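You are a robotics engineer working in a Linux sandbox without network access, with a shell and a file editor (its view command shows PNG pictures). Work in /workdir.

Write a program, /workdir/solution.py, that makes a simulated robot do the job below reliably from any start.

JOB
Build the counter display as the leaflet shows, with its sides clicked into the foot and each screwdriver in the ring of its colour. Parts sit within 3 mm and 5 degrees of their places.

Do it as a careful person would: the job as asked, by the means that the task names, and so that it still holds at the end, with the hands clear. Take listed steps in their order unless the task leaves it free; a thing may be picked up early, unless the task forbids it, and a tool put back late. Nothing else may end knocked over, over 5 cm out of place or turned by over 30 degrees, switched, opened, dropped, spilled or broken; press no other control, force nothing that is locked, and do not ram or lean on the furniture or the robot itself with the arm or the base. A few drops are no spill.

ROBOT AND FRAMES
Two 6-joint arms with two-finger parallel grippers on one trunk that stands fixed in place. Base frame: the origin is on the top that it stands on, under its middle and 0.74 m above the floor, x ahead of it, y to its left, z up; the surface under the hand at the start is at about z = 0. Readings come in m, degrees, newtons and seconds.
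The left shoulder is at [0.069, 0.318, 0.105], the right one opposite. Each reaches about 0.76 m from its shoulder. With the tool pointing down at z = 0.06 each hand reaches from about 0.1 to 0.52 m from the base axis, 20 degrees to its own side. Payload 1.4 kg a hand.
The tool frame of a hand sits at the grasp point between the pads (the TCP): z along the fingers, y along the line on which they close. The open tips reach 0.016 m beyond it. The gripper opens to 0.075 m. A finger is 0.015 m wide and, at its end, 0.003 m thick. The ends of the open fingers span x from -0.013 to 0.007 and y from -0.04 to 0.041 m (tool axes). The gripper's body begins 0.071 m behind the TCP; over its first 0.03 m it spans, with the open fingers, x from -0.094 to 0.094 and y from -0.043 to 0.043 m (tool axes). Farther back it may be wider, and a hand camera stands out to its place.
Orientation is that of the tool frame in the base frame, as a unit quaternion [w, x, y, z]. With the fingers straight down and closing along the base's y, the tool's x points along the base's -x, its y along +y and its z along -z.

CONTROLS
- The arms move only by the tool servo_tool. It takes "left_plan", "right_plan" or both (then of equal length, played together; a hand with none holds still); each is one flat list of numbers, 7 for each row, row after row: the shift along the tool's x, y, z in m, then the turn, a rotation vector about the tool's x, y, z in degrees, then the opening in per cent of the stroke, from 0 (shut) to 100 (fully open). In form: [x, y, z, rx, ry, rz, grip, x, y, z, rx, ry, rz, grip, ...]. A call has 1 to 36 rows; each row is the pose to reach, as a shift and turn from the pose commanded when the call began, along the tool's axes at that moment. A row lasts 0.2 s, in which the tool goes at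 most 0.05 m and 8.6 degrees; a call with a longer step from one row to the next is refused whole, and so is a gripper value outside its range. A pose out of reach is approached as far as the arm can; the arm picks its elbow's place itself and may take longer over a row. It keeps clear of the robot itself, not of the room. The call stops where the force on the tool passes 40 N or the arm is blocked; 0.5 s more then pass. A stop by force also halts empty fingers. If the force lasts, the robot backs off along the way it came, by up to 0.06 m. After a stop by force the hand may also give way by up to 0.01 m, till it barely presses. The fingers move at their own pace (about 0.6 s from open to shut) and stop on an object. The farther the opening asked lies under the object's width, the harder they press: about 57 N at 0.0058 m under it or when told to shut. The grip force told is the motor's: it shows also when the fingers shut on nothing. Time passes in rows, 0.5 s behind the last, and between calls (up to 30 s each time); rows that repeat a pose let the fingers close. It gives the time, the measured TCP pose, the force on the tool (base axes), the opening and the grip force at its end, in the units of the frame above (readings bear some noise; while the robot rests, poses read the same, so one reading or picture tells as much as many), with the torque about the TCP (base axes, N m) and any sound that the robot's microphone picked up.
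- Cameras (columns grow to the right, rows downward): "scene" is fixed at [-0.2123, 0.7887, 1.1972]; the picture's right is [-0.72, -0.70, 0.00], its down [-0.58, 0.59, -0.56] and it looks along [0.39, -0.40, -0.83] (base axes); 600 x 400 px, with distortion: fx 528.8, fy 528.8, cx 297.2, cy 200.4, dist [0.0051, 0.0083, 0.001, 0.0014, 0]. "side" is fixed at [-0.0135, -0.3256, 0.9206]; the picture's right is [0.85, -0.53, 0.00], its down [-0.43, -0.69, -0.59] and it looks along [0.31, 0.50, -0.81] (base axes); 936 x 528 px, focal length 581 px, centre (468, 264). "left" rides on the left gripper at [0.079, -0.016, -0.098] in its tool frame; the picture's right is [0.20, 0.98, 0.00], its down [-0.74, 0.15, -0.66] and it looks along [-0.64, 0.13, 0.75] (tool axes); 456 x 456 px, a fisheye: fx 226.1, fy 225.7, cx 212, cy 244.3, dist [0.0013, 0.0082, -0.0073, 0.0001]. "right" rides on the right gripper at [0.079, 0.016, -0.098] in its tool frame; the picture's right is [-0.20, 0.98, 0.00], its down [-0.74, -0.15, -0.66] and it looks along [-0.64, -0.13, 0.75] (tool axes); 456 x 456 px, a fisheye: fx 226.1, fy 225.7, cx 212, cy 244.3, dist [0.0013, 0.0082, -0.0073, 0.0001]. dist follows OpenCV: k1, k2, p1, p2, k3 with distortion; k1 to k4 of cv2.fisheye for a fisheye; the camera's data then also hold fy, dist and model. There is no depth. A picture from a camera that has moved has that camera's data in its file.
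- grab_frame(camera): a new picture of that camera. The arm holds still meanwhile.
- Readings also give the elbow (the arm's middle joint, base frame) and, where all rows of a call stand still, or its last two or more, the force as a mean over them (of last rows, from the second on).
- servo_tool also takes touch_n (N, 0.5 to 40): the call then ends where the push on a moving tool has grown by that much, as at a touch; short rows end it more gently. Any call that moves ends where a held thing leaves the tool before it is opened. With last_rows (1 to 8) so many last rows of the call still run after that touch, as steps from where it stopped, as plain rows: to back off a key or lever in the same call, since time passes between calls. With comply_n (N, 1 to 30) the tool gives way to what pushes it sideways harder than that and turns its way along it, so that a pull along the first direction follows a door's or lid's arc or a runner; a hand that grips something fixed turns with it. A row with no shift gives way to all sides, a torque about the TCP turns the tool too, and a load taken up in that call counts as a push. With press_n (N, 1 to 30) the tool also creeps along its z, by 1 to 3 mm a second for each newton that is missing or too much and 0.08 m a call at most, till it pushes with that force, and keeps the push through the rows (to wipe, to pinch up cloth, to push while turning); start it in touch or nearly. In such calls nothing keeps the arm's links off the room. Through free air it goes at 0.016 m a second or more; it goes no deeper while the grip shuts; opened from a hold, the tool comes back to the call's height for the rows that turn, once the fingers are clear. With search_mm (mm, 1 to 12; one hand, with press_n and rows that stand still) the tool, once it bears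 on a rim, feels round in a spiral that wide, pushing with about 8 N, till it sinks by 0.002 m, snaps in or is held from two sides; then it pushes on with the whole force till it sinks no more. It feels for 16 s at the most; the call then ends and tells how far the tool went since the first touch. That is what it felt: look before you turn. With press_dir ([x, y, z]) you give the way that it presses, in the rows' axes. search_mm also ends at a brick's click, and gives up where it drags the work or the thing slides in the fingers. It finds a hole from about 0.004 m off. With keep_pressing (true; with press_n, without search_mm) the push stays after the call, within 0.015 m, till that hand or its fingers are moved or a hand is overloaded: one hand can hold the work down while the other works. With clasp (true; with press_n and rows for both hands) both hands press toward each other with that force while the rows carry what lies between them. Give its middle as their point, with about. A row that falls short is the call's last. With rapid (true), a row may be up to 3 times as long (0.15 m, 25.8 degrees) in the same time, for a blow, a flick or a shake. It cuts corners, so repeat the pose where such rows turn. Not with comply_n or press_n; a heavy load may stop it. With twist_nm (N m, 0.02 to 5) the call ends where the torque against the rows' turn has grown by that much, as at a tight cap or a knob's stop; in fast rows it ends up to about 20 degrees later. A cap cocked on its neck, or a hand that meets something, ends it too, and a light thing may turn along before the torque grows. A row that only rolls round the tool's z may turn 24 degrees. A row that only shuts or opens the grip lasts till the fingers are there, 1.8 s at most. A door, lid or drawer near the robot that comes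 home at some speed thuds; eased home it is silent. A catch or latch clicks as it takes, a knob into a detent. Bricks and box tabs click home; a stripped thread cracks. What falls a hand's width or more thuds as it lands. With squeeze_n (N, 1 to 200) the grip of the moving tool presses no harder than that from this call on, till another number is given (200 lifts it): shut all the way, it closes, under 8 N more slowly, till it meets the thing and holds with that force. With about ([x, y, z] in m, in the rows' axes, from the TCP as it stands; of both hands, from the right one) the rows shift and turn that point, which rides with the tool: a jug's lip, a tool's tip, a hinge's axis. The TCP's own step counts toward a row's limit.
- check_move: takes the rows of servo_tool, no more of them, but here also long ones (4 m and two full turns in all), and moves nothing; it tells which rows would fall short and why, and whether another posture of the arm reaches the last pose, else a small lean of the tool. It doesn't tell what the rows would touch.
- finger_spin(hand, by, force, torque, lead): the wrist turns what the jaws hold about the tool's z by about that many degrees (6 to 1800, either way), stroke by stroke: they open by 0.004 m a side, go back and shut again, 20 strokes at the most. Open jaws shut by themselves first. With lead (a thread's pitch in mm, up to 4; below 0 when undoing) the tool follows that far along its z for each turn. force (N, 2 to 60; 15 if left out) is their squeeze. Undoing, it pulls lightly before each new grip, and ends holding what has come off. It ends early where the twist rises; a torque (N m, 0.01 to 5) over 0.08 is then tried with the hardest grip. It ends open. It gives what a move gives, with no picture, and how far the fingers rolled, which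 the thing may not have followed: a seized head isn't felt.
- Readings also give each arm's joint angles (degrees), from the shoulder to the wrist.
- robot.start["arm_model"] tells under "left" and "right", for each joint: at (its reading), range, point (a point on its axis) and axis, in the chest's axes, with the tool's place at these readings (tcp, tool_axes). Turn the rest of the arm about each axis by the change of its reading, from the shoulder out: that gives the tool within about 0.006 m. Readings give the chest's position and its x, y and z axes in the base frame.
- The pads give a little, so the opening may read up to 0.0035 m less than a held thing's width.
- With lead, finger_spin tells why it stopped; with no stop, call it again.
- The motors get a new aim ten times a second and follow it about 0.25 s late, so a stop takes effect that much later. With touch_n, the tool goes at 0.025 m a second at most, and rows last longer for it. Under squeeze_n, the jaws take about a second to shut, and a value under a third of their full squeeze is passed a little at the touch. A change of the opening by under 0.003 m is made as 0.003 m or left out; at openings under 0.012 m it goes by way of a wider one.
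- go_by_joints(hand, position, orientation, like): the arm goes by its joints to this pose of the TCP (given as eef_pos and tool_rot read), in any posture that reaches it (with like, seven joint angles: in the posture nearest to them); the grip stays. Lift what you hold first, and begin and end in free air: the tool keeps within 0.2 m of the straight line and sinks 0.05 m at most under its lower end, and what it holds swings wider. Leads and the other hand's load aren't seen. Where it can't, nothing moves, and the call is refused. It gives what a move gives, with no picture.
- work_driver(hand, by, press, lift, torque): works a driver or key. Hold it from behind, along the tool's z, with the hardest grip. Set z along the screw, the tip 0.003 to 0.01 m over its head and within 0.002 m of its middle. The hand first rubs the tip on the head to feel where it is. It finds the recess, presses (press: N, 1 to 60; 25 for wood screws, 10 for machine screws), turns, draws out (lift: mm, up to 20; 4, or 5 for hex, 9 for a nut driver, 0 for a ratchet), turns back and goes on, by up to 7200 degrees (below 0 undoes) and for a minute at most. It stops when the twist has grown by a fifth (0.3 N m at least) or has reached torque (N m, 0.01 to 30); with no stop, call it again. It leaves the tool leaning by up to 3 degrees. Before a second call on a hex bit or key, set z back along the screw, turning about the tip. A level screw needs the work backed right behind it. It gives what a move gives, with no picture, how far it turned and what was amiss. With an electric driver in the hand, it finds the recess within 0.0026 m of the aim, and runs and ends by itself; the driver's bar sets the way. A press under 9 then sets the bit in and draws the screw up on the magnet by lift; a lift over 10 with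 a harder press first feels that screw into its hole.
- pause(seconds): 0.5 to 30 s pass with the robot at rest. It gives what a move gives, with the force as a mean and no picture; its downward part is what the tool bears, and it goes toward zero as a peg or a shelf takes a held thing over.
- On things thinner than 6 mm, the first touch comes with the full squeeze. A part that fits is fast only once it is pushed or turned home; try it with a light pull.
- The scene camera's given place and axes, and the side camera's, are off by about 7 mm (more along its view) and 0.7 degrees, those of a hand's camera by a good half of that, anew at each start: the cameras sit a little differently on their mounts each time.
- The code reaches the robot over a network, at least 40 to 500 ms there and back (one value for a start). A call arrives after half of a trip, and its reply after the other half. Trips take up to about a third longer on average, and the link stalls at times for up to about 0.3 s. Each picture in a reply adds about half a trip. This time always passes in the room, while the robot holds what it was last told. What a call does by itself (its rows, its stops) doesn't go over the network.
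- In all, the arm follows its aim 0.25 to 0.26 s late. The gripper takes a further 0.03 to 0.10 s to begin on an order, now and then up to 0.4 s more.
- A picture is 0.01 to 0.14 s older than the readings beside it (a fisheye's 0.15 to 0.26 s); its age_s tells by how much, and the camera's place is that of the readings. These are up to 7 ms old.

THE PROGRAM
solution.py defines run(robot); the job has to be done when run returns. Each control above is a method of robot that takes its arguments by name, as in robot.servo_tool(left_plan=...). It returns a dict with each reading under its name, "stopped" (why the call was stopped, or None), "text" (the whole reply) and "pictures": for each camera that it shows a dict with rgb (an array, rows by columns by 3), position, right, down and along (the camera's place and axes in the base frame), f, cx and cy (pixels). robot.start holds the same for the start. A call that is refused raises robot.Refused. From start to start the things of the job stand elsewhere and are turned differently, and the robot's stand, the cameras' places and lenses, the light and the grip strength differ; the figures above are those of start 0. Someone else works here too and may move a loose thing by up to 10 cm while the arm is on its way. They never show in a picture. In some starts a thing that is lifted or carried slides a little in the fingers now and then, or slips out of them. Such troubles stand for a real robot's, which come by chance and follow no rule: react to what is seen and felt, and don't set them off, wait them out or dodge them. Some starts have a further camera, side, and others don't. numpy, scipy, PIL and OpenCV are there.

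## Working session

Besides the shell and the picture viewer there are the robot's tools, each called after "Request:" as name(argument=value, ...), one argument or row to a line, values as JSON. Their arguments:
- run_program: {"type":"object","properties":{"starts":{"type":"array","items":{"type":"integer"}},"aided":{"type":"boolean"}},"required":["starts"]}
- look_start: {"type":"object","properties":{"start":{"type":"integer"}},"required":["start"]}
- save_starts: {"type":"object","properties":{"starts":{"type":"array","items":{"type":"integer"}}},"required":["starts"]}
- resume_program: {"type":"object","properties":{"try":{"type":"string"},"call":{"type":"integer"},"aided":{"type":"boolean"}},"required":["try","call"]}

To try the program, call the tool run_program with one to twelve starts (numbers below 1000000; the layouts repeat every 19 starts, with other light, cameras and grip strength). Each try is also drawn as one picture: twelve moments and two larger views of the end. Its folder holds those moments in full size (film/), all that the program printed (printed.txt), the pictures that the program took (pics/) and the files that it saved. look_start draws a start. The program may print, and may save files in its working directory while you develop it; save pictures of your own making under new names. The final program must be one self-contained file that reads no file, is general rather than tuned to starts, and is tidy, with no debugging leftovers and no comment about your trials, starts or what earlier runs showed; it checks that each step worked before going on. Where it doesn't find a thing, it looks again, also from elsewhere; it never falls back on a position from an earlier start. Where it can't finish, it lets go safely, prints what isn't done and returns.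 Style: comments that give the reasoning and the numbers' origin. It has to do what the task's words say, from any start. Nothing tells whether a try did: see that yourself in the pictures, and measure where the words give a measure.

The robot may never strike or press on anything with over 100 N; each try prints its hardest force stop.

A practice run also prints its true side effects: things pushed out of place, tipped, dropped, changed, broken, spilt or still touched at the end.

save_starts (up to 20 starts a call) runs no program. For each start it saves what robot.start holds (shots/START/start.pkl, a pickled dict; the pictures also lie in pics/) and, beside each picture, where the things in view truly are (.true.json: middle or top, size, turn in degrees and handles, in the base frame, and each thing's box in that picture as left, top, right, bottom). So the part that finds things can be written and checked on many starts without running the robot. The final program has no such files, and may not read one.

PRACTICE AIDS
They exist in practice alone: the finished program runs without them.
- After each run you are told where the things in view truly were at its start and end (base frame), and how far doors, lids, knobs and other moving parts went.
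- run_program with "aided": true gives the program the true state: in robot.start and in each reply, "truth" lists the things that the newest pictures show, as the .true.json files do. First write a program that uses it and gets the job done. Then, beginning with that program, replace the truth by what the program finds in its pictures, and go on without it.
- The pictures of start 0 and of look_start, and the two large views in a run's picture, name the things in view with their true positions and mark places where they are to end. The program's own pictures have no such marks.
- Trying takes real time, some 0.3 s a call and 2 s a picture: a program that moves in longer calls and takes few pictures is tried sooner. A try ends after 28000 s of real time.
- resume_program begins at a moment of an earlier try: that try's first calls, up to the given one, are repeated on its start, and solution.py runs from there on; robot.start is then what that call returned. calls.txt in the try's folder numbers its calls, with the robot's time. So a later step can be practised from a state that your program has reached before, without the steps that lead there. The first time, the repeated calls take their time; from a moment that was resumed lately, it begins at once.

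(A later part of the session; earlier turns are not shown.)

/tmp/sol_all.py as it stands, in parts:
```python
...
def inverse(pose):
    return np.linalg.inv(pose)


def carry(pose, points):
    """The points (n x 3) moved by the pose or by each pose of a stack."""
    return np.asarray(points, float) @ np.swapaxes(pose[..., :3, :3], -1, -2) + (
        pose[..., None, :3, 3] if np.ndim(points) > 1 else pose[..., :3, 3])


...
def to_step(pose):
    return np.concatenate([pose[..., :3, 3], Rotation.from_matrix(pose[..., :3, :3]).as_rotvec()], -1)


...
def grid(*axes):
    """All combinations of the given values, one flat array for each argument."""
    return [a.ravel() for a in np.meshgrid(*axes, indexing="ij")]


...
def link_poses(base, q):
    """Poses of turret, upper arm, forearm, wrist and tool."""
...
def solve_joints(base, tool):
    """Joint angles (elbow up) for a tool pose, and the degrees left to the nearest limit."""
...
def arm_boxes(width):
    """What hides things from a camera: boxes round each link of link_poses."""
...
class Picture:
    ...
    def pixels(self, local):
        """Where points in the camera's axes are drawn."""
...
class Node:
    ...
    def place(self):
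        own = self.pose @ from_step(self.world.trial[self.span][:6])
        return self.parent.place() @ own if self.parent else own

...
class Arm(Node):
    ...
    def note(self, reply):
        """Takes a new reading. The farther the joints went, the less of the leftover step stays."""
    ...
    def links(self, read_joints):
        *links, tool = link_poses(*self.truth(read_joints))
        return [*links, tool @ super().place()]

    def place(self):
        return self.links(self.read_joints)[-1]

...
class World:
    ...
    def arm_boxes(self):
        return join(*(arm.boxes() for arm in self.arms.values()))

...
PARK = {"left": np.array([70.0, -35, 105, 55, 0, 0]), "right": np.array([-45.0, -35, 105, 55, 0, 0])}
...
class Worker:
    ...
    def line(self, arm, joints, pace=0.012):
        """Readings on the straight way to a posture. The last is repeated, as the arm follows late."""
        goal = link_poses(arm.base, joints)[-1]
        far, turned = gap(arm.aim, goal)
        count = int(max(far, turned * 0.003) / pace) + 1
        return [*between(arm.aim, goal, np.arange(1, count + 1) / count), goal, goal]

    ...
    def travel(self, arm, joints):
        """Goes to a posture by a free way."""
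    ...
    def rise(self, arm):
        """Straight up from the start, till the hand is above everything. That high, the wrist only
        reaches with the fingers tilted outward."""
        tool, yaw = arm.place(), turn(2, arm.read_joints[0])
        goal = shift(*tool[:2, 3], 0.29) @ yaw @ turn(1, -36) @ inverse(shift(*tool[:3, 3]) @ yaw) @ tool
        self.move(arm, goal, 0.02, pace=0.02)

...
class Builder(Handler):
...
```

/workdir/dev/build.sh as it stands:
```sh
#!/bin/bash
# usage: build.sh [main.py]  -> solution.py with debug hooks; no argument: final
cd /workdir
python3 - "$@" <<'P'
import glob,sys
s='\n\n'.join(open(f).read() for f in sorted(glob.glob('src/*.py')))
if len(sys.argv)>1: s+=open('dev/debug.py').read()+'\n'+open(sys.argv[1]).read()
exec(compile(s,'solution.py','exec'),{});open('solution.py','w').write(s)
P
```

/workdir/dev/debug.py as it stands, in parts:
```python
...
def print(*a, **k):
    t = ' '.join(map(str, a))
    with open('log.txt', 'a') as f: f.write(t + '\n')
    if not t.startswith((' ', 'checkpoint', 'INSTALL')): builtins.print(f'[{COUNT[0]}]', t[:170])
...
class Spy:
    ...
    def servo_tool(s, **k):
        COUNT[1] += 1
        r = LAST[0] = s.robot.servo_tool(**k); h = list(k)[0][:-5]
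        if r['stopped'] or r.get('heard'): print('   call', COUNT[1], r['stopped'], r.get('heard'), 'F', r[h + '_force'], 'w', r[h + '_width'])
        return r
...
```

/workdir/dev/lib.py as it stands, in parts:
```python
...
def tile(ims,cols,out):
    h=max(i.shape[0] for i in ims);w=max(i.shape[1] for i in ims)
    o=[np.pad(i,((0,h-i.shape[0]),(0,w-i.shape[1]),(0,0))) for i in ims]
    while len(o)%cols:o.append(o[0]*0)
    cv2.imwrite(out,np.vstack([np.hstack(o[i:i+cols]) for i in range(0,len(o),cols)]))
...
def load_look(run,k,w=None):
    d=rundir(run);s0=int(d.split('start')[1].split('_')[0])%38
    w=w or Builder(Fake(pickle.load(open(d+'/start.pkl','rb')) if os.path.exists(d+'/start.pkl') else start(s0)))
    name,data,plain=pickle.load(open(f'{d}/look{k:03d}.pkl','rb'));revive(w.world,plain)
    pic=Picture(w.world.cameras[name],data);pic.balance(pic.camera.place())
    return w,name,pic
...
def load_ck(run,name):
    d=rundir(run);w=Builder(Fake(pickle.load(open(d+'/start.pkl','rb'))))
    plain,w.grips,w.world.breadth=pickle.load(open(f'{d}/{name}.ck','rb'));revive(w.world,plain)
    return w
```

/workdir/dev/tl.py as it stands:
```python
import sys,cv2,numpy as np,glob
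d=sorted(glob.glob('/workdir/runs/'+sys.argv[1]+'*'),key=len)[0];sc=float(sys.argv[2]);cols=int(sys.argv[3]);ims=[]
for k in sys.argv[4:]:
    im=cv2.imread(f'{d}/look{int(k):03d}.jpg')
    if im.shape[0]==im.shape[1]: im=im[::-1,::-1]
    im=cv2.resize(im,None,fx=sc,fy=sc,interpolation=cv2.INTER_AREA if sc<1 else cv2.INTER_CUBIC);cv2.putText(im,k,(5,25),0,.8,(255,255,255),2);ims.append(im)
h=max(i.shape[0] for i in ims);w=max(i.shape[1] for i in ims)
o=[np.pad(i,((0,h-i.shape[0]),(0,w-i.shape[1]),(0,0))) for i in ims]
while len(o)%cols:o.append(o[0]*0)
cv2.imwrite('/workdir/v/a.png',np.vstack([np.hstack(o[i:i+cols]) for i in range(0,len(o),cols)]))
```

```bash
cd /workdir; cat runs/035_start50/log.txt | cut -c1-1000
```

```text
 mine [ 62.21 -26.81 114.75  51.65  36.74 -56.12]
  [  57.  -30.   85.   70.   71. -115.] lag [ -0.3  -0.    0.2  -0.   -0.4 -15.7] tau [ 1.3 -0.9 -0.3 -1.3 -0.7  1.9] None [0.2736, 0.3155, 0.4807]
  [  57.  -30.   85.   70.   60. -115.] lag [ 0.1 -0.1  0.1 -0.1  0.1 -8.3] tau [ 0.7 -0.4 -0.  -0.5 -0.6  1. ] None [0.2861, 0.3445, 0.4644]
  [  57.  -30.   85.   70.   50. -115.] lag [-0.8 -0.1  0.2 -0.9 -0.7 -5.9] tau [ 0.3 -0.1  0.1 -0.3 -0.3  0.6] None [0.2883, 0.3719, 0.4493]
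  [  57.  -30.   85.   70.   30. -115.] lag [-0.8 -0.   0.1 -0.7 -0.8 -2.7] tau [ 0.3 -0.1 -0.3 -0.3 -0.2  0.2] None [0.2807, 0.4247, 0.4231]
  [  57.  -30.   85.   50.   71. -115.] lag [-0.2  0.  -0.   0.4 -0.2 -4. ] tau [ 0.3 -0.4 -0.3 -0.4 -0.1  0.5] None [0.2815, 0.3284, 0.5162]
  [  57.  -30.   95.   30.   71. -115.] lag [-0.2  0.  -0.4  1.3 -0.3  1.1] tau [ 0.1  0.2  0.2  0.1 -0.1  0. ] None [0.2987, 0.3563, 0.5031]
  [  57.  -30.   95.   30.   60. -115.] lag [-0.3 -0.  -0.   0.3 -0.4  0.7] tau [-0.1  0.   0.3  0.2  0.1  0. ] None [0.3103, 0.3859, 0.5005]
  [  20.  -30.   85.   70.   71. -115.] lag [ 0.3 -0.3  0.5 -0.4  0.7 -7.7] tau [ 0.6 -0.2  0.3 -0.5 -0.6  1. ] None [0.2461, 0.1852, 0.4832]
  [  20.  -30.   85.   70.   60. -115.] lag [-0.1 -0.1  0.4 -1.1  0.1 -3.7] tau [ 1.1 -0.3 -1.1 -0.7 -0.1  0.2] None [0.2687, 0.2012, 0.4663]
  [  90.  -30.   85.   70.   71. -115.] lag [ -1.   -0.6   0.8  -1.8  -1.  -16.4] tau [ 1.3 -0.9 -0.7 -1.4 -0.6  1.8] None [0.2294, 0.4301, 0.4806]
```

```bash
cd /workdir; cat > dev/x9.py <<'P'
def run(robot):
    w = Builder(robot)
    for hand, arm in w.arms.items():
        if arm.place()[2, 3] < 0.2: w.rise(arm)
        w.travel(arm, PARK[hand])
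    w.robot = robot
    def to(arm, q):
        q0 = solve_joints(arm.base, arm.aim)[0]; n = int(np.abs(q - q0).max() / 3.5) + 2
        reads = list(link_poses(arm.base, np.linspace(q0, q, n)[1:])[-1]); reads += reads[-1:] * 2
        for k in range(0, len(reads), 26):
            steps = to_step(inverse(arm.aim) @ np.array(reads[k:k+26])); rows = np.c_[steps[:, :3], np.degrees(steps[:, 3:]), np.full(len(steps), 40.)]
            r = robot.servo_tool(**{arm.name + '_plan': rows.ravel().tolist()}); arm.note(r); arm.aim = reads[k + len(steps) - 1]
        return (q - arm.read_joints), r
    for hand, m in (('left', 1), ('right', -1)):
        arm = w.arms[hand]
        for q in ([57, -30, 85, 70, 71], [57, -30, 85, 70, 30], [20, -30, 85, 70, 71], [57, -30, 85, 80, 0], [57, -30, 85, 70, -71]):
            q = np.multiply(q, [m, 1, 1, 1, m]); out = []
            for roll in (-80, -100, -115, -80, 80, 100, 115, 80, 0):
                lag, r = to(arm, np.r_[q, roll * m]); out.append(round(float(lag[5] * m), 1))
            print(' ', hand, q, out, r['stopped'])
        w.travel(arm, PARK[hand])
P
dev/build.sh dev/x9.py
```

```text
(no output)
```

Request:
run_program(
  starts=[50,24],
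)

```text
start 50: the program crashed; ended at 197 s after 55 calls; force stops 0; side effects: none; picture: runs/036_start50/film.png
truly, at the start (base frame, m): display foot middle [0.336, 0.272, 0.013], turned -82.0 degrees; display sign middle [0.243, -0.081, 0.06], turned 0.0 degrees; green stubby screwdriver middle [0.13, 0.425, 0.013], turned -23.0 degrees; orange stubby screwdriver middle [0.193, 0.544, 0.013], turned 19.0 degrees; two-hole rail middle [0.202, 0.238, 0.007], turned -89.0 degrees; red screwdriver middle [0.376, 0.531, 0.013], turned 89.0 degrees; blue screwdriver middle [0.393, 0.589, 0.013], turned 85.0 degrees; yellow screwdriver middle [0.405, 0.468, 0.013], turned 95.0 degrees; three-hole rail middle [0.471, 0.24, 0.007], turned -89.0 degrees; stepped display side middle [0.203, 0.059, 0.101], turned -90.0 degrees; stepped display side middle [0.203, -0.011, 0.101], turned -90.0 degrees; clear model cover middle [0.425, -0.27, 0.012], turned -90.0 degrees; toothed ratchet wheel middle [0.275, -0.26, 0.025], turned -90.0 degrees; wide bronze bush middle [0.27, -0.35, 0.005], turned -90.0 degrees; yellow selector cam middle [0.265, -0.173, 0.029], turned -20.0 degrees; display leaflet middle [0.616, 0.215, 0.133], turned -89.0 degrees
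truly, at the end (base frame, m): display foot middle [0.336, 0.272, 0.013], turned -82.0 degrees; display sign middle [0.243, -0.081, 0.06], turned 0.0 degrees; green stubby screwdriver middle [0.13, 0.425, 0.013], turned -23.0 degrees; orange stubby screwdriver middle [0.193, 0.544, 0.013], turned 19.0 degrees; two-hole rail middle [0.202, 0.238, 0.007], turned -89.0 degrees; red screwdriver middle [0.376, 0.531, 0.013], turned 89.0 degrees; blue screwdriver middle [0.393, 0.589, 0.013], turned 85.0 degrees; yellow screwdriver middle [0.405, 0.468, 0.013], turned 95.0 degrees; three-hole rail middle [0.471, 0.24, 0.007], turned -89.0 degrees; stepped display side middle [0.203, 0.059, 0.101], turned -90.0 degrees; stepped display side middle [0.203, -0.011, 0.101], turned -90.0 degrees; ratchet model base middle [0.325, -0.52, 0.037], turned -90.0 degrees; wide bronze bush middle [0.27, -0.35, 0.005], turned -90.0 degrees; toothed ratchet wheel middle [0.275, -0.26, 0.025], turned -90.0 degrees; green model pawl middle [0.317, -0.723, 0.011], turned -82.0 degrees; clear model cover middle [0.425, -0.27, 0.012], turned -90.0 degrees
Traceback (most recent call last):
  File "solution.py", line 2479, in run
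    w.travel(arm, PARK[hand])
    ~~~~~~~~^^^^^^^^^^^^^^^^^
  File "solution.py", line 1328, in travel
    self.play(arm, reads + reads[-1:] * 2, slack=0.01)
    ~~~~~~~~~^^^^^^^^^^^^^^^^^^^^^^^^^^^^^^^^^^^^^^^^^
  File "solution.py", line 1265, in play
    raise Trouble(f"a move was refused: {refusal}") from None
<run_path>.Trouble: a move was refused: row 1 steps farther than a row can; nothing moved

start 24: the program ran to its end; ended at 392 s after 106 calls; force stops 0; side effects: none; picture: runs/036_start24/film.png
truly, at the start (base frame, m): display foot middle [0.338, 0.181, 0.013], turned -93.0 degrees; display sign middle [0.354, -0.192, 0.06], turned -5.0 degrees; green stubby screwdriver middle [0.208, 0.299, 0.013], turned 0.0 degrees; orange stubby screwdriver middle [0.15, 0.445, 0.013], turned 16.0 degrees; two-hole rail middle [0.098, 0.157, 0.007], turned 171.0 degrees; red screwdriver middle [0.384, 0.421, 0.013], turned 94.0 degrees; blue screwdriver middle [0.464, 0.501, 0.013], turned 97.0 degrees; yellow screwdriver middle [0.394, 0.354, 0.013], turned 90.0 degrees; three-hole rail middle [0.458, 0.153, 0.007], turned -95.0 degrees; stepped display side middle [0.327, -0.048, 0.101], turned -95.0 degrees; stepped display side middle [0.32, -0.118, 0.101], turned -95.0 degrees; clear model cover middle [0.425, -0.37, 0.012], turned -90.0 degrees; yellow selector cam middle [0.265, -0.273, 0.029], turned -20.0 degrees; toothed ratchet wheel middle [0.275, -0.36, 0.025], turned -90.0 degrees; slotted panel rest middle [0.36, -0.122, 0.013], turned -95.0 degrees; wide bronze bush middle [0.27, -0.45, 0.005], turned -90.0 degrees
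truly, at the end (base frame, m): display foot middle [0.338, 0.181, 0.013], turned -93.0 degrees; display sign middle [0.354, -0.192, 0.06], turned -5.0 degrees; green stubby screwdriver middle [0.208, 0.299, 0.013], turned 0.0 degrees; orange stubby screwdriver middle [0.15, 0.445, 0.013], turned 16.0 degrees; two-hole rail middle [0.098, 0.157, 0.007], turned 171.0 degrees; red screwdriver middle [0.384, 0.421, 0.013], turned 94.0 degrees; blue screwdriver middle [0.464, 0.501, 0.013], turned 97.0 degrees; yellow screwdriver middle [0.394, 0.354, 0.013], turned 90.0 degrees; three-hole rail middle [0.458, 0.153, 0.007], turned -95.0 degrees; stepped display side middle [0.327, -0.048, 0.101], turned -95.0 degrees; stepped display side middle [0.32, -0.118, 0.101], turned -95.0 degrees; wide bronze bush middle [0.27, -0.45, 0.005], turned -90.0 degrees; toothed ratchet wheel middle [0.275, -0.36, 0.025], turned -90.0 degrees; ratchet model base middle [0.325, -0.62, 0.037], turned -90.0 degrees; yellow selector cam middle [0.265, -0.273, 0.029], turned -20.0 degrees; yellow bit holder carton middle [0.245, 0.71, 0.008], turned 5.0 degrees
truly, parts that move: brown mailer right inner wall turns from 90 (shut) to 0 (open) degrees: -0 at the start, -0 to -0 on the way, -0 at the end; brown mailer right wall top turns from 90 (shut) to 0 (open) degrees: -0 at the start, -0 to -0 on the way, -0 at the end
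```

```bash
cd /workdir; cat runs/036_start50/log.txt runs/036_start24/log.txt | cut -c1-1000
```

```text
  left [ 57 -30  85  70  71] [-3.3, -1.2, -15.4, 0.9, 0.3, 0.5, -0.7, -1.7, -0.6] None
  left [ 57 -30  85  70  30] [-0.4, -0.6, -2.6, 0.0, 0.1, 0.1, 0.2, -1.0, 0.1] None
  left [ 20 -30  85  70  71] [-0.5, 0.4, -7.0, 0.4, 0.8, 0.7, 0.1, 0.2, 0.1] None
  left [ 57 -30  85  80   0] [0.4, 0.5, -3.8, 0.1, 0.8, 0.6, 0.0, -0.1, 0.3] None
  left [ 57 -30  85  70 -71] [-1.7, -2.0, -16.2, -0.5, -0.3, 0.4, -0.4, 0.8, 0.4] None
  left [ 57 -30  85  70  71] [-0.5, -1.2, -0.6, -0.7, 0.7, -0.1, -1.0, -0.5, -0.4] None
  left [ 57 -30  85  70  30] [-0.2, -0.3, -0.6, 0.4, 0.1, 0.2, 0.5, -0.5, -0.8] None
  left [ 20 -30  85  70  71] [-0.8, -0.8, -0.2, 0.2, -0.3, 0.1, -0.6, -1.7, -0.7] None
  left [ 57 -30  85  80   0] [-0.1, -0.4, -0.5, -0.1, 0.4, -0.2, 0.3, -0.4, -0.5] None
  left [ 57 -30  85  70 -71] [0.3, -0.1, -0.9, -0.1, 0.6, -0.7, -0.4, -0.2, -0.7] None
  right [-57 -30  85  70 -71] [0.2, -0.6, 0.4, 0.2, 0.9, 0.3, 0.2, -0.3, 0.3] None
  right [-57 -30  85  70 -30] [-0.1, -0.3, -0.1, 0.4, 0.4, 0.4, 0.7, 0.0, 0.0] None
  right [-20 -30  85  70 -71] [0.4, 1.0, 1.4, 1.3, 1.0, 1.5, 1.2, 0.2, 0.9] None
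  right [-57 -30  85  80   0] [0.3, 0.2, -0.3, 0.5, 0.3, 0.3, 0.9, -0.3, 0.3] None
  right [-57 -30  85  70  71] [1.1, 0.1, 0.2, 1.0, 0.7, -0.1, -0.5, -0.3, 0.6] None
```

```bash
cd /workdir; cat > dev/t71.py <<'P'
from lib import *
w=load_ck('032_start50','blue');arm=w.arms['left']
print(np.degrees(arm.errors[:12]),arm.errors[12:]*[1e3,1e3,1e3,57,57,57])
for q in ([57,-30,85,70,71,-99.4],[57,-30,85,70,60,-106.7],[57,-30,85,70,50,-109.1],[57,-30,85,70,30,-112.4],[57,-30,85,50,71,-111],[57,-30,95,30,71,-115],[20,-30,85,70,71,-107.6],[20,-30,85,70,60,-111.3],[90,-30,85,70,71,-98.6],[57,-30,85,80,0,-111.2],[57,-30,85,70,-71,-98.8],[56.86,-29.21,117.17,64.29,70.61,-97.63]):
    q=np.array(q,float);print(q,solve_joints(arm.base,arm.links(q)[-1])[0].round(1))
w=load_ck('030_start27','blue');arm=w.arms['left']
for q in ([65,-22,108,68,60,-108],[39,-26,115,66,68,-109]):
    q=np.array(q,float);print(q,solve_joints(arm.base,arm.links(q)[-1])[0].round(1))
P
cd dev; python3 t71.py
```

```text
[-0.06 -0.29 -0.8   7.61 -1.64  1.29  0.    0.09  0.17 -0.3   0.13  0.66] [24.4  -3.8  -6.51  0.73 -0.07  0.07]
[ 57.  -30.   85.   70.   71.  -99.4] [  43.9  -34.3   93.    57.4   58.2 -114.9]
[  57.   -30.    85.    70.    60.  -106.7] [  44.   -33.    91.1   62.7   47.6 -118.3]
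[  57.   -30.    85.    70.    50.  -109.1] [  44.   -32.2   90.    65.8   37.8 -118.7]
[  57.   -30.    85.    70.    30.  -112.4] [  44.2  -31.1   88.5   70.    18.3 -119.9]
[  57.  -30.   85.   50.   71. -111.] [  45.2  -32.    90.2   45.5   58.  -117.9]
[  57.  -30.   95.   30.   71. -115.] [  47.8  -30.3   97.8   30.4   60.2 -117.5]
[  20.   -30.    85.    70.    71.  -107.6] [  12.   -31.1   90.6   61.6   62.5 -117.6]
[  20.   -30.    85.    70.    60.  -111.3] [  12.1  -30.1   89.3   65.5   51.7 -118.3]
[ 90.  -30.   85.   70.   71.  -98.6] [  75.5  -36.9   93.9   57.4   57.1 -115.8]
[  57.   -30.    85.    80.     0.  -111.2] [  43.5  -29.9   86.9   84.9  -10.3 -120.4]
[ 57.  -30.   85.   70.  -71.  -98.8] [  45.3  -19.1   74.9  114.2  -79.  -137.6]
[ 56.86 -29.21 117.17  64.29  70.61 -97.63] [  48.2  -32.9  122.6   51.    64.3 -116. ]
[  65.  -22.  108.   68.   60. -108.] [  61.   -20.9  109.6   64.5   59.1 -118.5]
[  39.  -26.  115.   66.   68. -109.] [  37.   -23.3  115.4   63.2   67.9 -117.5]
```

```bash
cd /workdir; cat > dev/t74.py <<'P'
from lib import *
w0,name,pic=load_look('032_start50',1);print(name)
w=load_ck('032_start50','blue');arm=w.arms['left'];q=w0.arms['left'].read_joints
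eye=w.world.cameras['scene'].place()
ims=[]
for links in (arm.links(q),link_poses(arm.base,solve_joints(arm.base,arm.links(q)[-1])[0])):
    im=cv2.resize(pic.data['rgb'][...,::-1],None,fx=3,fy=3,interpolation=cv2.INTER_CUBIC)
    for pose,boxes in zip(links[:4],arm_boxes(.075)):
        for m,h in boxes:
            c=np.stack(grid([-1,1],[-1,1],[-1,1]),-1);px=(pic.pixels(carry(inverse(eye)@pose,m+c*h))+.5)*3
            for i in range(8):
                for j in range(i):
                    if np.abs(c[i]-c[j]).sum()==2: cv2.line(im,tuple(px[i].astype(int).tolist()),tuple(px[j].astype(int).tolist()),(0,255,0),1)
    print(px.mean(0));cx,cy=900,420
    ims.append(im[100:900,450:1250])
tile(ims,2,'/workdir/v/a.png')
P
cd dev; python3 t74.py
```

```text
scene
[924.19 109.49]
[923.35 113.85]
```

View /workdir/v/a.png

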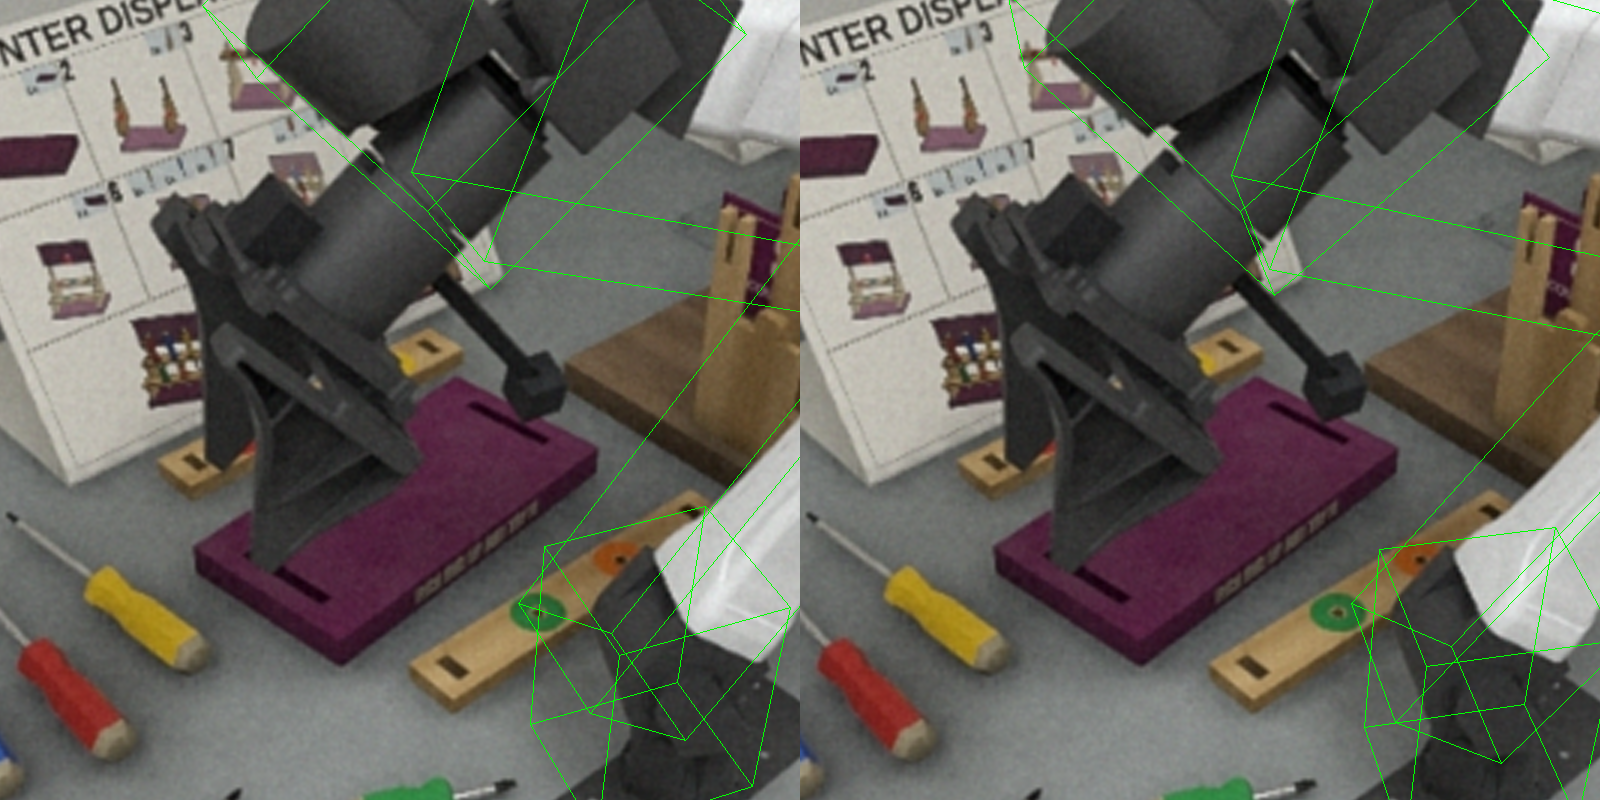

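```bash
cd /workdir; for r in 17 22 28 29 19 25; do echo == $r; grep -v "checkpoint" runs/032_start$r/log.txt | grep -B5 -A3 "^new: " | cut -c1-150; done
```

```text
== 17
 PICK orange driver left at [ 7.  0. 34.] z [-0.94  0.   -0.34] x [ 0.34 -0.   -0.94]
  look 131 left c422 t918 [-0.4  0.7  0.4  0.  -0.1 -0. ] orange:0.93/65 green:0.86/46
     found orange 1.73 [151. 379.  13.]
  look 132 left c422 t918 [ 0.1  0.1  0.1  0.  -0.  -0. ] orange:0.93/65 green:0.86/46
  look 133 left c424 t921 [ 0.2  0.2  0.8  0.1  0.  -0.2] orange:0.84/71 green:0.85/45
new: the left arm was held up
INSTALL orange driver t 927.6 call 427
 PICK orange driver left at [12.  3. 37.] z [-0.87 -0.2  -0.45] x [ 0.44  0.1  -0.89]
  look 134 left c430 t932 [-0.4  0.5  0.5  0.2  0.  -0.2] orange:0.80/66 green:0.85/38
== 22
  look 74 left c261 t561 [-0.2 -0.3 -0.2 -0.1 -0.  -0.1] leaflet:0.54/21 sign:0.74/136 first:0.90/75 second:0.87/75 three:0.87/184
     in hand w 0.0043 [11.1  0.5 -1.2  0.4  0.6  0.3]
     seen [ 1.9  0.3 43.4  3.   0.3 42.5] rot [-0.2  0.9  0.3]
     bear (0,) [ 0.5  5.4 43.8  2.6  5.5 36.6] rot [-1.9  1.3  0.5] F [2.2 2.5 4.6]
     bear () [-1.1 -2.1 21.2 -2.  -2.  27.2] rot [ 1.6 -1.8 -0.3] F [-2.  -0.3 -2.8]
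new: the right arm was held up
INSTALL sign t 577.9 call 270
  look 75 right c275 t594 [ 0.9 -0.2  0.1  0.1 -0.2 -0. ] leaflet:0.07/7 sign:0.59/102 first:0.90/56 three:0.97/58 two:0.92/16 yellow:0.84/13 blue:0.9
  look 76 left c276 t594 [-0.4  0.1 -1.4 -0.3  0.2  0.2] leaflet:0.42/49 sign:0.70/126 first:0.92/48 second:0.95/69 three:0.89/263
== 28
  look 107 right c325 t718 [ 0.1  0.  -0.  -0.   0.  -0. ] leaflet:0.26/33 red:0.09/8 sign:0.86/113 first:0.60/30 second:0.86/78 three:0.74/137 two:0.
     refit blue driver 0.74
  look 108 right c325 t718 [ 0.1 -0.   0.  -0.   0.  -0. ] leaflet:0.25/33 red:0.09/8 sign:0.87/113 first:0.58/30 second:0.86/78 three:0.73/137 two:0.
     in hand w 0.0281 [ 0.5 -1.9 -0.7 -5.   0.7  3.6]
     seen [  0.9   2.8 104.2] rot [-1.1  0.3 -2.5]
new: out of the left arm's reach
INSTALL blue driver t 724.1 call 326
 LAY blue driver [ 0.16 -0.23  0.01]
  look 109 left c329 t737 [-0.9 -0.9  0.2 -0.2 -0.2  0. ] foot:0.57/73 rest:0.91/38 second:0.87/54 two:0.89/55 blue:0.63/54
== 29
  look 120 right c384 t804 [ 0.1 -0.   0.1 -0.   0.  -0. ] first:0.43/32 sign:1.00/71 second:0.81/60 three:0.75/140 two:0.83/108 yellow:0.61/67 blue:0
     refit blue driver 0.63
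  look 121 right c384 t804 [ 0.  -0.   0.1 -0.   0.  -0. ] first:0.43/32 sign:1.00/71 second:0.81/60 three:0.75/139 two:0.82/108 yellow:0.63/67 blue:0
     in hand w 0.027 [-2.5  1.1 -0.7  9.6  0.3 -2.3]
     seen [-0.5  7.2 93.3] rot [-2.7  0.   5.7]
new: out of the left arm's reach
INSTALL blue driver t 810.8 call 385
  look 122 left c392 t837 [ 0.3 -0.4  0.1 -0.2 -0.   0.2] foot:0.08/18 leaflet:0.39/53 rest:0.91/9 sign:0.93/123 first:0.86/50 three:0.89/89 two:0.81/
  look 123 right c393 t837 [ 0.2 -0.6 -0.4 -0.  -0.  -0.1] foot:0.54/60 sign:0.74/73 first:0.99/35 second:0.85/98 three:0.65/131 two:0.81/94 yellow:0.
--
  look 147 right c441 t911 [-0.1 -0.1  0.1 -0.   0.   0. ] foot:0.61/58 sign:0.75/73 first:0.98/35 second:0.90/99 three:0.71/132 two:0.80/95 yellow:0.
     in hand w 0.0266 [-1.6  2.7 -0.9 15.3 -0.3 -4.8]
     seen [ -2.4  -2.6 103.1] rot [ 0.5 -0.6  1.5]
     bear (0,) [ -5.2  -2.4 105.2] rot [ 0.7 -0.3  0.8] F [-4.2 -2.1  0.6]
     bear () [ -4.2  -5.3 115.9] rot [ 1.2 -0.1  0.6] F [-3.5 -0.3 -2.6]
new: the left arm was held up
INSTALL blue driver t 925.6 call 450
 LAY blue driver [0.42 0.24 0.01]
  look 148 left c453 t947 [ 2.5 -1.2 -1.6 -0.4 -0.2  0.1] leaflet:0.33/32 foot:0.60/111 rest:0.81/7 first:0.88/61 second:0.76/9 yellow:0.64/23 blue:0.
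== 19
  look 36 left c116 t268 [ 1.4 -2.7 -1.  -0.4 -0.1 -0.6] foot:0.63/98 rest:0.91/19 leaflet:0.82/41 sign:1.00/10 second:0.91/68 three:0.95/228
  look 37 left c118 t272 [ 0.1 -0.7 -0.4 -0.1  0.1 -0. ] foot:0.50/81 rest:0.95/16 leaflet:0.59/31 second:0.97/62 three:0.99/240
  look 38 left c120 t275 [-0.3  0.2  0.3 -0.   0.  -0.1] foot:0.54/71 rest:1.00/14 leaflet:0.55/25 second:0.92/45 three:0.99/237
   clamp w 0.0394 [ 0.5  0.  -0.4  0.  -0.1  0. ]
   call 126 stopped in row 7 (left hand): the held thing left the tool; the commanded pose is now the measured one None F [1.4, -0.8, 0.2] w 0.0
new: the left arm was stopped: stopped in row 7 (left hand): the held thing left the tool; the commanded pose is now the measured one
INSTALL three-hole rail t 286.1 call 127
 SEARCH three-hole rail
  look 39 scene c128 t286 [-0.2 -0.5 -0.1 -0.   0.  -0. ] foot:0.65/90 rest:0.98/48 leaflet:0.55/46 sign:0.99/27 first:0.92/52 second:0.87/77 two:0.93
== 25
  look 50 left c158 t370 [ 3.  -0.2  3.2 -0.7 -0.3  0.1] foot:0.71/93 rest:0.82/11 first:0.89/35 three:0.97/206 two:0.88/197 yellow:0.94/41 red:0.85/2
  look 51 left c160 t374 [ 1.   1.4  1.1 -0.2  0.1 -0.2] foot:0.71/86 first:0.94/28 three:0.99/172 two:0.84/189 yellow:0.96/43 red:0.84/19 orange:0.87
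  look 52 left c162 t377 [ 0.9 -0.   0.3 -0.4 -0.1 -0.1] foot:0.70/76 first:0.88/25 three:1.00/132 two:0.92/170 yellow:0.97/40 red:1.00/9 orange:0.86/
   clamp w 0.0396 [ 0.1  0.  -0.5 -0.  -0.1 -0. ]
   call 165 stopped in row 7 (left hand): the held thing left the tool; the commanded pose is now the measured one None F [0.7, -0.3, -1.3] w 0.0051
new: the left arm was stopped: stopped in row 7 (left hand): the held thing left the tool; the commanded pose is now the measured one
INSTALL three-hole rail t 383.5 call 166
new: the three-hole rail is not in the hand
INSTALL three-hole rail t 415.2 call 173
 SEARCH three-hole rail
  look 53 scene c174 t415 [-1.5  3.6  3.3  0.1  0.1 -0.1] foot:0.66/72 rest:0.96/17 leaflet:0.67/34 sign:0.62/13 first:0.88/69 second:0.85/38 two:0.89
--
  look 56 left c184 t450 [ 1.7  0.3  1.8 -0.2 -0.2  0. ] foot:0.76/79 rest:0.75/10 first:0.91/26 three:0.94/238 two:0.94/206 yellow:0.91/33 red:0.86/1
  look 57 left c186 t453 [-0.1  0.9  0.9 -0.2 -0.  -0.2] foot:0.81/57 first:0.91/16 three:1.00/192 two:0.91/214 yellow:0.94/25 orange:0.83/60 green:0.
  look 58 left c188 t456 [-0.1  0.4  0.8  0.   0.  -0.1] foot:0.71/50 first:0.86/12 three:1.00/171 two:0.92/186 yellow:0.93/25 orange:0.80/56 green:0.
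   clamp w 0.0392 [-0.   0.  -0.8 -0.  -0.3 -0. ]
   call 191 stopped in row 7 (left hand): the held thing left the tool; the commanded pose is now the measured one None F [0.4, -0.9, -2.0] w 0.002
new: the left arm was stopped: stopped in row 7 (left hand): the held thing left the tool; the commanded pose is now the measured one
INSTALL three-hole rail t 462.5 call 192
new: the three-hole rail is not in the hand
INSTALL three-hole rail t 497.8 call 200
 SEARCH three-hole rail
  look 59 scene c201 t498 [-0.1  0.6  0.4  0.   0.  -0. ] foot:0.66/72 rest:0.92/16 leaflet:0.67/39 sign:0.60/10 first:0.86/69 second:0.81/37 two:0.91
--
  look 87 left c272 t641 [-1.8  0.6  4.   0.   0.2 -0.3] foot:0.71/130 rest:0.91/16 leaflet:0.58/26 first:1.00/72 second:0.98/35 three:0.90/150 two:0.
  look 88 left c274 t644 [ 0.   0.8  1.5  0.1 -0.1  0.1] foot:0.66/115 leaflet:0.62/21 first:0.95/57 second:0.81/15 three:0.82/45 two:0.99/236 yellow:
  look 89 left c276 t647 [-0.4  0.   0.9 -0.1  0.1  0.1] leaflet:0.19/20 foot:0.61/108 first:1.00/37 second:1.00/22 three:0.90/14 two:1.00/201
   clamp w 0.0392 [ 0.3  0.  -0.8 -0.   0.   0. ]
   call 280 stopped in row 7 (left hand): the held thing left the tool; the commanded pose is now the measured one None F [-0.1, -0.2, -1.0] w 0.0
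new: the left arm was stopped: stopped in row 7 (left hand): the held thing left the tool; the commanded pose is now the measured one
INSTALL two-hole rail t 654.6 call 281
 SEARCH two-hole rail
  look 90 scene c282 t655 [-0.3 -0.4 -0.1 -0.   0.  -0. ] foot:0.76/45 rest:0.93/10 leaflet:0.76/44 first:0.85/63 three:0.81/51 yellow:0.84/30 blue:0.
```

```bash
cd /workdir; sed -n '/INSTALL blue/,/DONE blue/p' runs/032_start29/log.txt | grep -v checkpoint | sed -E 's/(foot|leaflet|rest|sign|first|second|three|two|yellow|red|orange|green):[0-9.]+\/[0-9]+ ?//g' | cut -c1-120 | head -100; python3 dev/tl.py 032_start29 0.75 3 117 118 119 121 146 147
```

```text
INSTALL blue driver t 714.8 call 351
 PICK blue driver left at [12.  3. 61.] z [-0.87 -0.2  -0.45] x [-0.44 -0.1   0.89]
  look 107 left c357 t736 [ 0.2  1.4 -0.6  0.1  0.1 -0.1] blue:0.92/62 
     found blue 1.74 [423. 503.  13.]
  look 108 left c357 t736 [ 0.2  0.2 -0.2  0.   0.   0. ] blue:0.93/63 
  look 109 left c360 t741 [ 1.6 -0.6 -0.3  0.1  0.1 -0.3] blue:0.83/61 
     found blue 1.45 [422. 503.  13.]
  look 110 left c360 t741 [ 0.2 -0.  -0.1  0.  -0.  -0. ] blue:0.89/61 
  look 111 left c363 t746 [-1.   0.5  0.4  0.1  0.   0.1] blue:0.65/53 
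   clamp w 0.027 [ 0.2 -0.  -0.8 -0.   0.   0. ]
  look 112 left c368 t753 [ 0.9  0.1 -0.3  0.  -0.1  0. ] blue:0.62/41 
     in hand w 0.027 [-0.6  0.2 -1.1 -0.3  0.2  0. ]
  look 113 left c376 t794 [ 1.4  0.1 -0.  -0.3 -0.1  0.5] blue:0.58/40 
  look 114 right c377 t794 [-1.2 -0.  -0.7 -0.   0.   0.3] blue:0.69/96 
     refit blue driver 0.68
  look 115 right c377 t794 [ 0.  -0.   0.1  0.   0.  -0. ] blue:0.68/96 
     in hand w 0.027 [-2.9  0.  -0.7  2.4  0.9 -0.6]
     seen [  0.3   1.9 114.6] rot [-1.3  0.2  1.8]
  look 116 left c379 t798 [ 0.1 -0.1 -0.2 -0.  -0.   0.1] blue:0.61/37 
  look 117 right c380 t798 [ 0.1 -0.   0.1  0.  -0.   0. ] blue:0.62/96 
     refit blue driver 0.67
  look 118 right c380 t798 [ 0.  -0.   0.1  0.   0.  -0. ] blue:0.63/96 
     in hand w 0.027 [-1.7 -0.7 -0.6  3.2 -0.2 -2.2]
     seen [  0.4  -1.5 107.9] rot [ 1.  -0.1  1.5]
     bear (0,) [ 0.1 -0.5 93.6] rot [ 0.2 -0.  -0. ] F [-0.6 -0.9  0.8]
  look 119 left c383 t804 [ 0.2  0.1  0.   0.1 -0.1  0. ] blue:0.54/37 
  look 120 right c384 t804 [ 0.1 -0.   0.1 -0.   0.  -0. ] blue:0.59/92 
     refit blue driver 0.63
  look 121 right c384 t804 [ 0.  -0.   0.1 -0.   0.  -0. ] blue:0.63/91 
     in hand w 0.027 [-2.5  1.1 -0.7  9.6  0.3 -2.3]
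     seen [-0.5  7.2 93.3] rot [-2.7  0.   5.7]
new: out of the left arm's reach
INSTALL blue driver t 810.8 call 385
  look 122 left c392 t837 [ 0.3 -0.4  0.1 -0.2 -0.   0.2] blue:0.47/32 
  look 123 right c393 t837 [ 0.2 -0.6 -0.4 -0.  -0.  -0.1] blue:0.87/98 
     in hand w 0.027 [-1.8  0.9 -1.6  9.4  0.2 -1.7]
     seen [ -1.3   0.3 119.9] rot [-0.7 -0.3 -0.5]
  look 124 left c395 t840 [ 0.2  0.2 -0.1 -0.   0.   0.1] blue:0.38/32 
     refit blue driver 0.52
  look 125 left c395 t840 [ 0.1  0.1 -0.   0.  -0.   0. ] blue:0.36/33 
  look 126 right c396 t840 [-0.  -0.1  0.  -0.   0.  -0. ] blue:0.80/92 
     in hand w 0.027 [-1.5  0.6 -1.7 11.2  0.3 -2.7]
     seen [  0.4  -0.8 105. ] rot [-0.   0.   1.6]
     bear (0,) [ 1.2 -1.5 99.2] rot [ 1.2  0.2 -0.1] F [-0.5 -0.4  2.1]
     bear () [  0.6   0.3 105.1] rot [0.5 0.1 0.1] F [ 1.1  1.2 -1.3]
  look 127 left c402 t852 [-0.2 -0.2 -0.2  0.  -0.1  0. ] blue:0.44/33 
     refit blue driver 0.63
  look 128 left c402 t852 [ 0. -0.  0. -0. -0.  0.] blue:0.45/30 
  look 129 right c403 t852 [-0.1 -0.   0.1  0.   0.   0. ] blue:0.52/75 
     refit blue driver 0.82
  look 130 right c403 t852 [-0.1 -0.1  0.1  0.   0.   0. ] blue:0.81/83 
     in hand w 0.0266 [-2.7  4.1  0.3  7.7 -0.6 -0.6]
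     seen [  0.4  -2.8 103.4] rot [ 0.3 -0.7 -4. ]
     bear (0,) [ 2.6 -2.1 97.5] rot [ 0.6  0.6 -0.3] F [-0.7 -1.4  2.1]
  look 131 left c409 t864 [ 0.1 -0.1 -0.2 -0.1  0.1  0.2] blue:0.33/37 
     refit blue driver 0.46
  look 132 left c409 t864 [ 0.  0. -0.  0. -0.  0.] blue:0.36/37 
  look 133 right c410 t864 [-0.  -0.   0.1 -0.   0.   0. ] blue:0.78/92 
     in hand w 0.0266 [-3.   3.9 -0.6  9.6  0.1 -1.7]
     seen [ 3.1 -1.8 97.9] rot [0.7 1.2 1.6]
     bear (4,) [ 4.1 -3.4 96.6] rot [ 0.8  1.  -0.2] F [-1.5 -2.5  4.9]
  look 134 left c412 t870 [-0.5  0.1 -1.5  0.4 -0.3 -0.3] blue:0.26/34 
     refit blue driver 0.5
  look 135 left c412 t870 [-0.   0.1 -0.   0.   0.  -0. ] blue:0.26/34 
  look 136 right c413 t870 [ 0.1  0.   0.1  0.  -0.   0. ] blue:0.83/82 
     in hand w 0.0266 [-2.6  3.1 -1.   9.8  0.2 -1.8]
     seen [ 4.1 -0.2 98.4] rot [0.6 1.3 0.5]
     bear () [  3.1  -0.5 106.9] rot [0.2 0.8 0.1] F [ 0.6  1.9 -2.2]
  look 137 left c418 t879 [-0.1 -0.   1.4 -0.2  0.3  0.2] blue:0.42/34 
     refit blue driver 0.47
  look 138 left c418 t879 [ 0.  -0.1  0.1 -0.  -0.   0. ] blue:0.45/34 
  look 139 right c419 t879 [-0.1 -0.2  0.  -0.   0.   0. ] blue:0.83/98 
     in hand w 0.0266 [-2.1  2.2 -1.4 12.4  0.2 -3.4]
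     seen [ -0.7  -2.2 103.8] rot [ 0.4 -0.2  2.4]
     bear (0,) [ 2.1 -1.7 98.7] rot [ 0.7  0.6 -0.1] F [-2.2 -1.   1.3]
     bear () [  0.5   0.4 104.6] rot [-0.1  0.2 -0.1] F [-0.1  1.  -2.1]
  look 140 left c424 t889 [ 0.3  0.1  0.2 -0.2 -0.   0.1] blue:0.50/33 
  look 141 right c425 t889 [-0.  -0.1  0.1 -0.  -0.   0. ] blue:0.79/98 
     in hand w 0.0266 [-1.7  2.5 -1.5 14.3  0.1 -4.1]
     seen [ -0.9   0.6 104.7] rot [-0.4 -0.2  1.9]
     bear (0,) [ 3.  -5.4 98.4] rot [2.8 0.6 1. ] F [-5.1 -3.1  2.1]
  look 142 left c431 t898 [-0.5 -0.6 -0.4  0.   0.3 -0.1] blue:0.47/34 
  look 143 right c432 t898 [ 0.  -0.   0.1 -0.  -0.   0. ] blue:0.77/85 
     in hand w 0.0266 [-1.8  2.6 -1.3 14.3 -0.1 -4.4]
     seen [ 3.7 -6.8 98.9] rot [3.5 0.5 1.2]
     bear (4,) [ 3.  -9.3 97.2] rot [3.3 0.2 0.7] F [-1.3 -0.8  3.7]
  look 144 left c434 t903 [-0.4  0.2 -1.8  0.5 -0.3 -0.2] blue:0.48/34 
  look 145 right c435 t903 [-0.1 -0.   0.2 -0.  -0.  -0. ] blue:0.77/85 
     in hand w 0.0266 [-1.7  2.6 -1.2 14.4 -0.1 -4.4]
     seen [ 3.9 -6.4 98.9] rot [2.9 0.6 1.3]
     bear () [  1.5  -0.9 105.4] rot [1.  0.6 1.2] F [-2.3 -0.7 -2. ]
  look 146 left c440 t911 [-0.1  0.4  1.6 -0.2  0.2  0. ] blue:0.51/34 
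  look 147 right c441 t911 [-0.1 -0.1  0.1 -0.   0.   0. ] blue:0.77/99 
     in hand w 0.0266 [-1.6  2.7 -0.9 15.3 -0.3 -4.8]
     seen [ -2.4  -2.6 103.1] rot [ 0.5 -0.6  1.5]
     bear (0,) [ -5.2  -2.4 105.2] rot [ 0.7 -0.3  0.8] F [-4.2 -2.1  0.6]
     bear () [ -4.2  -5.3 115.9] rot [ 1.2 -0.1  0.6] F [-3.5 -0.3 -2.6]
new: the left arm was held up
INSTALL blue driver t 925.6 call 450
 LAY blue driver [0.42 0.24 0.01]
```

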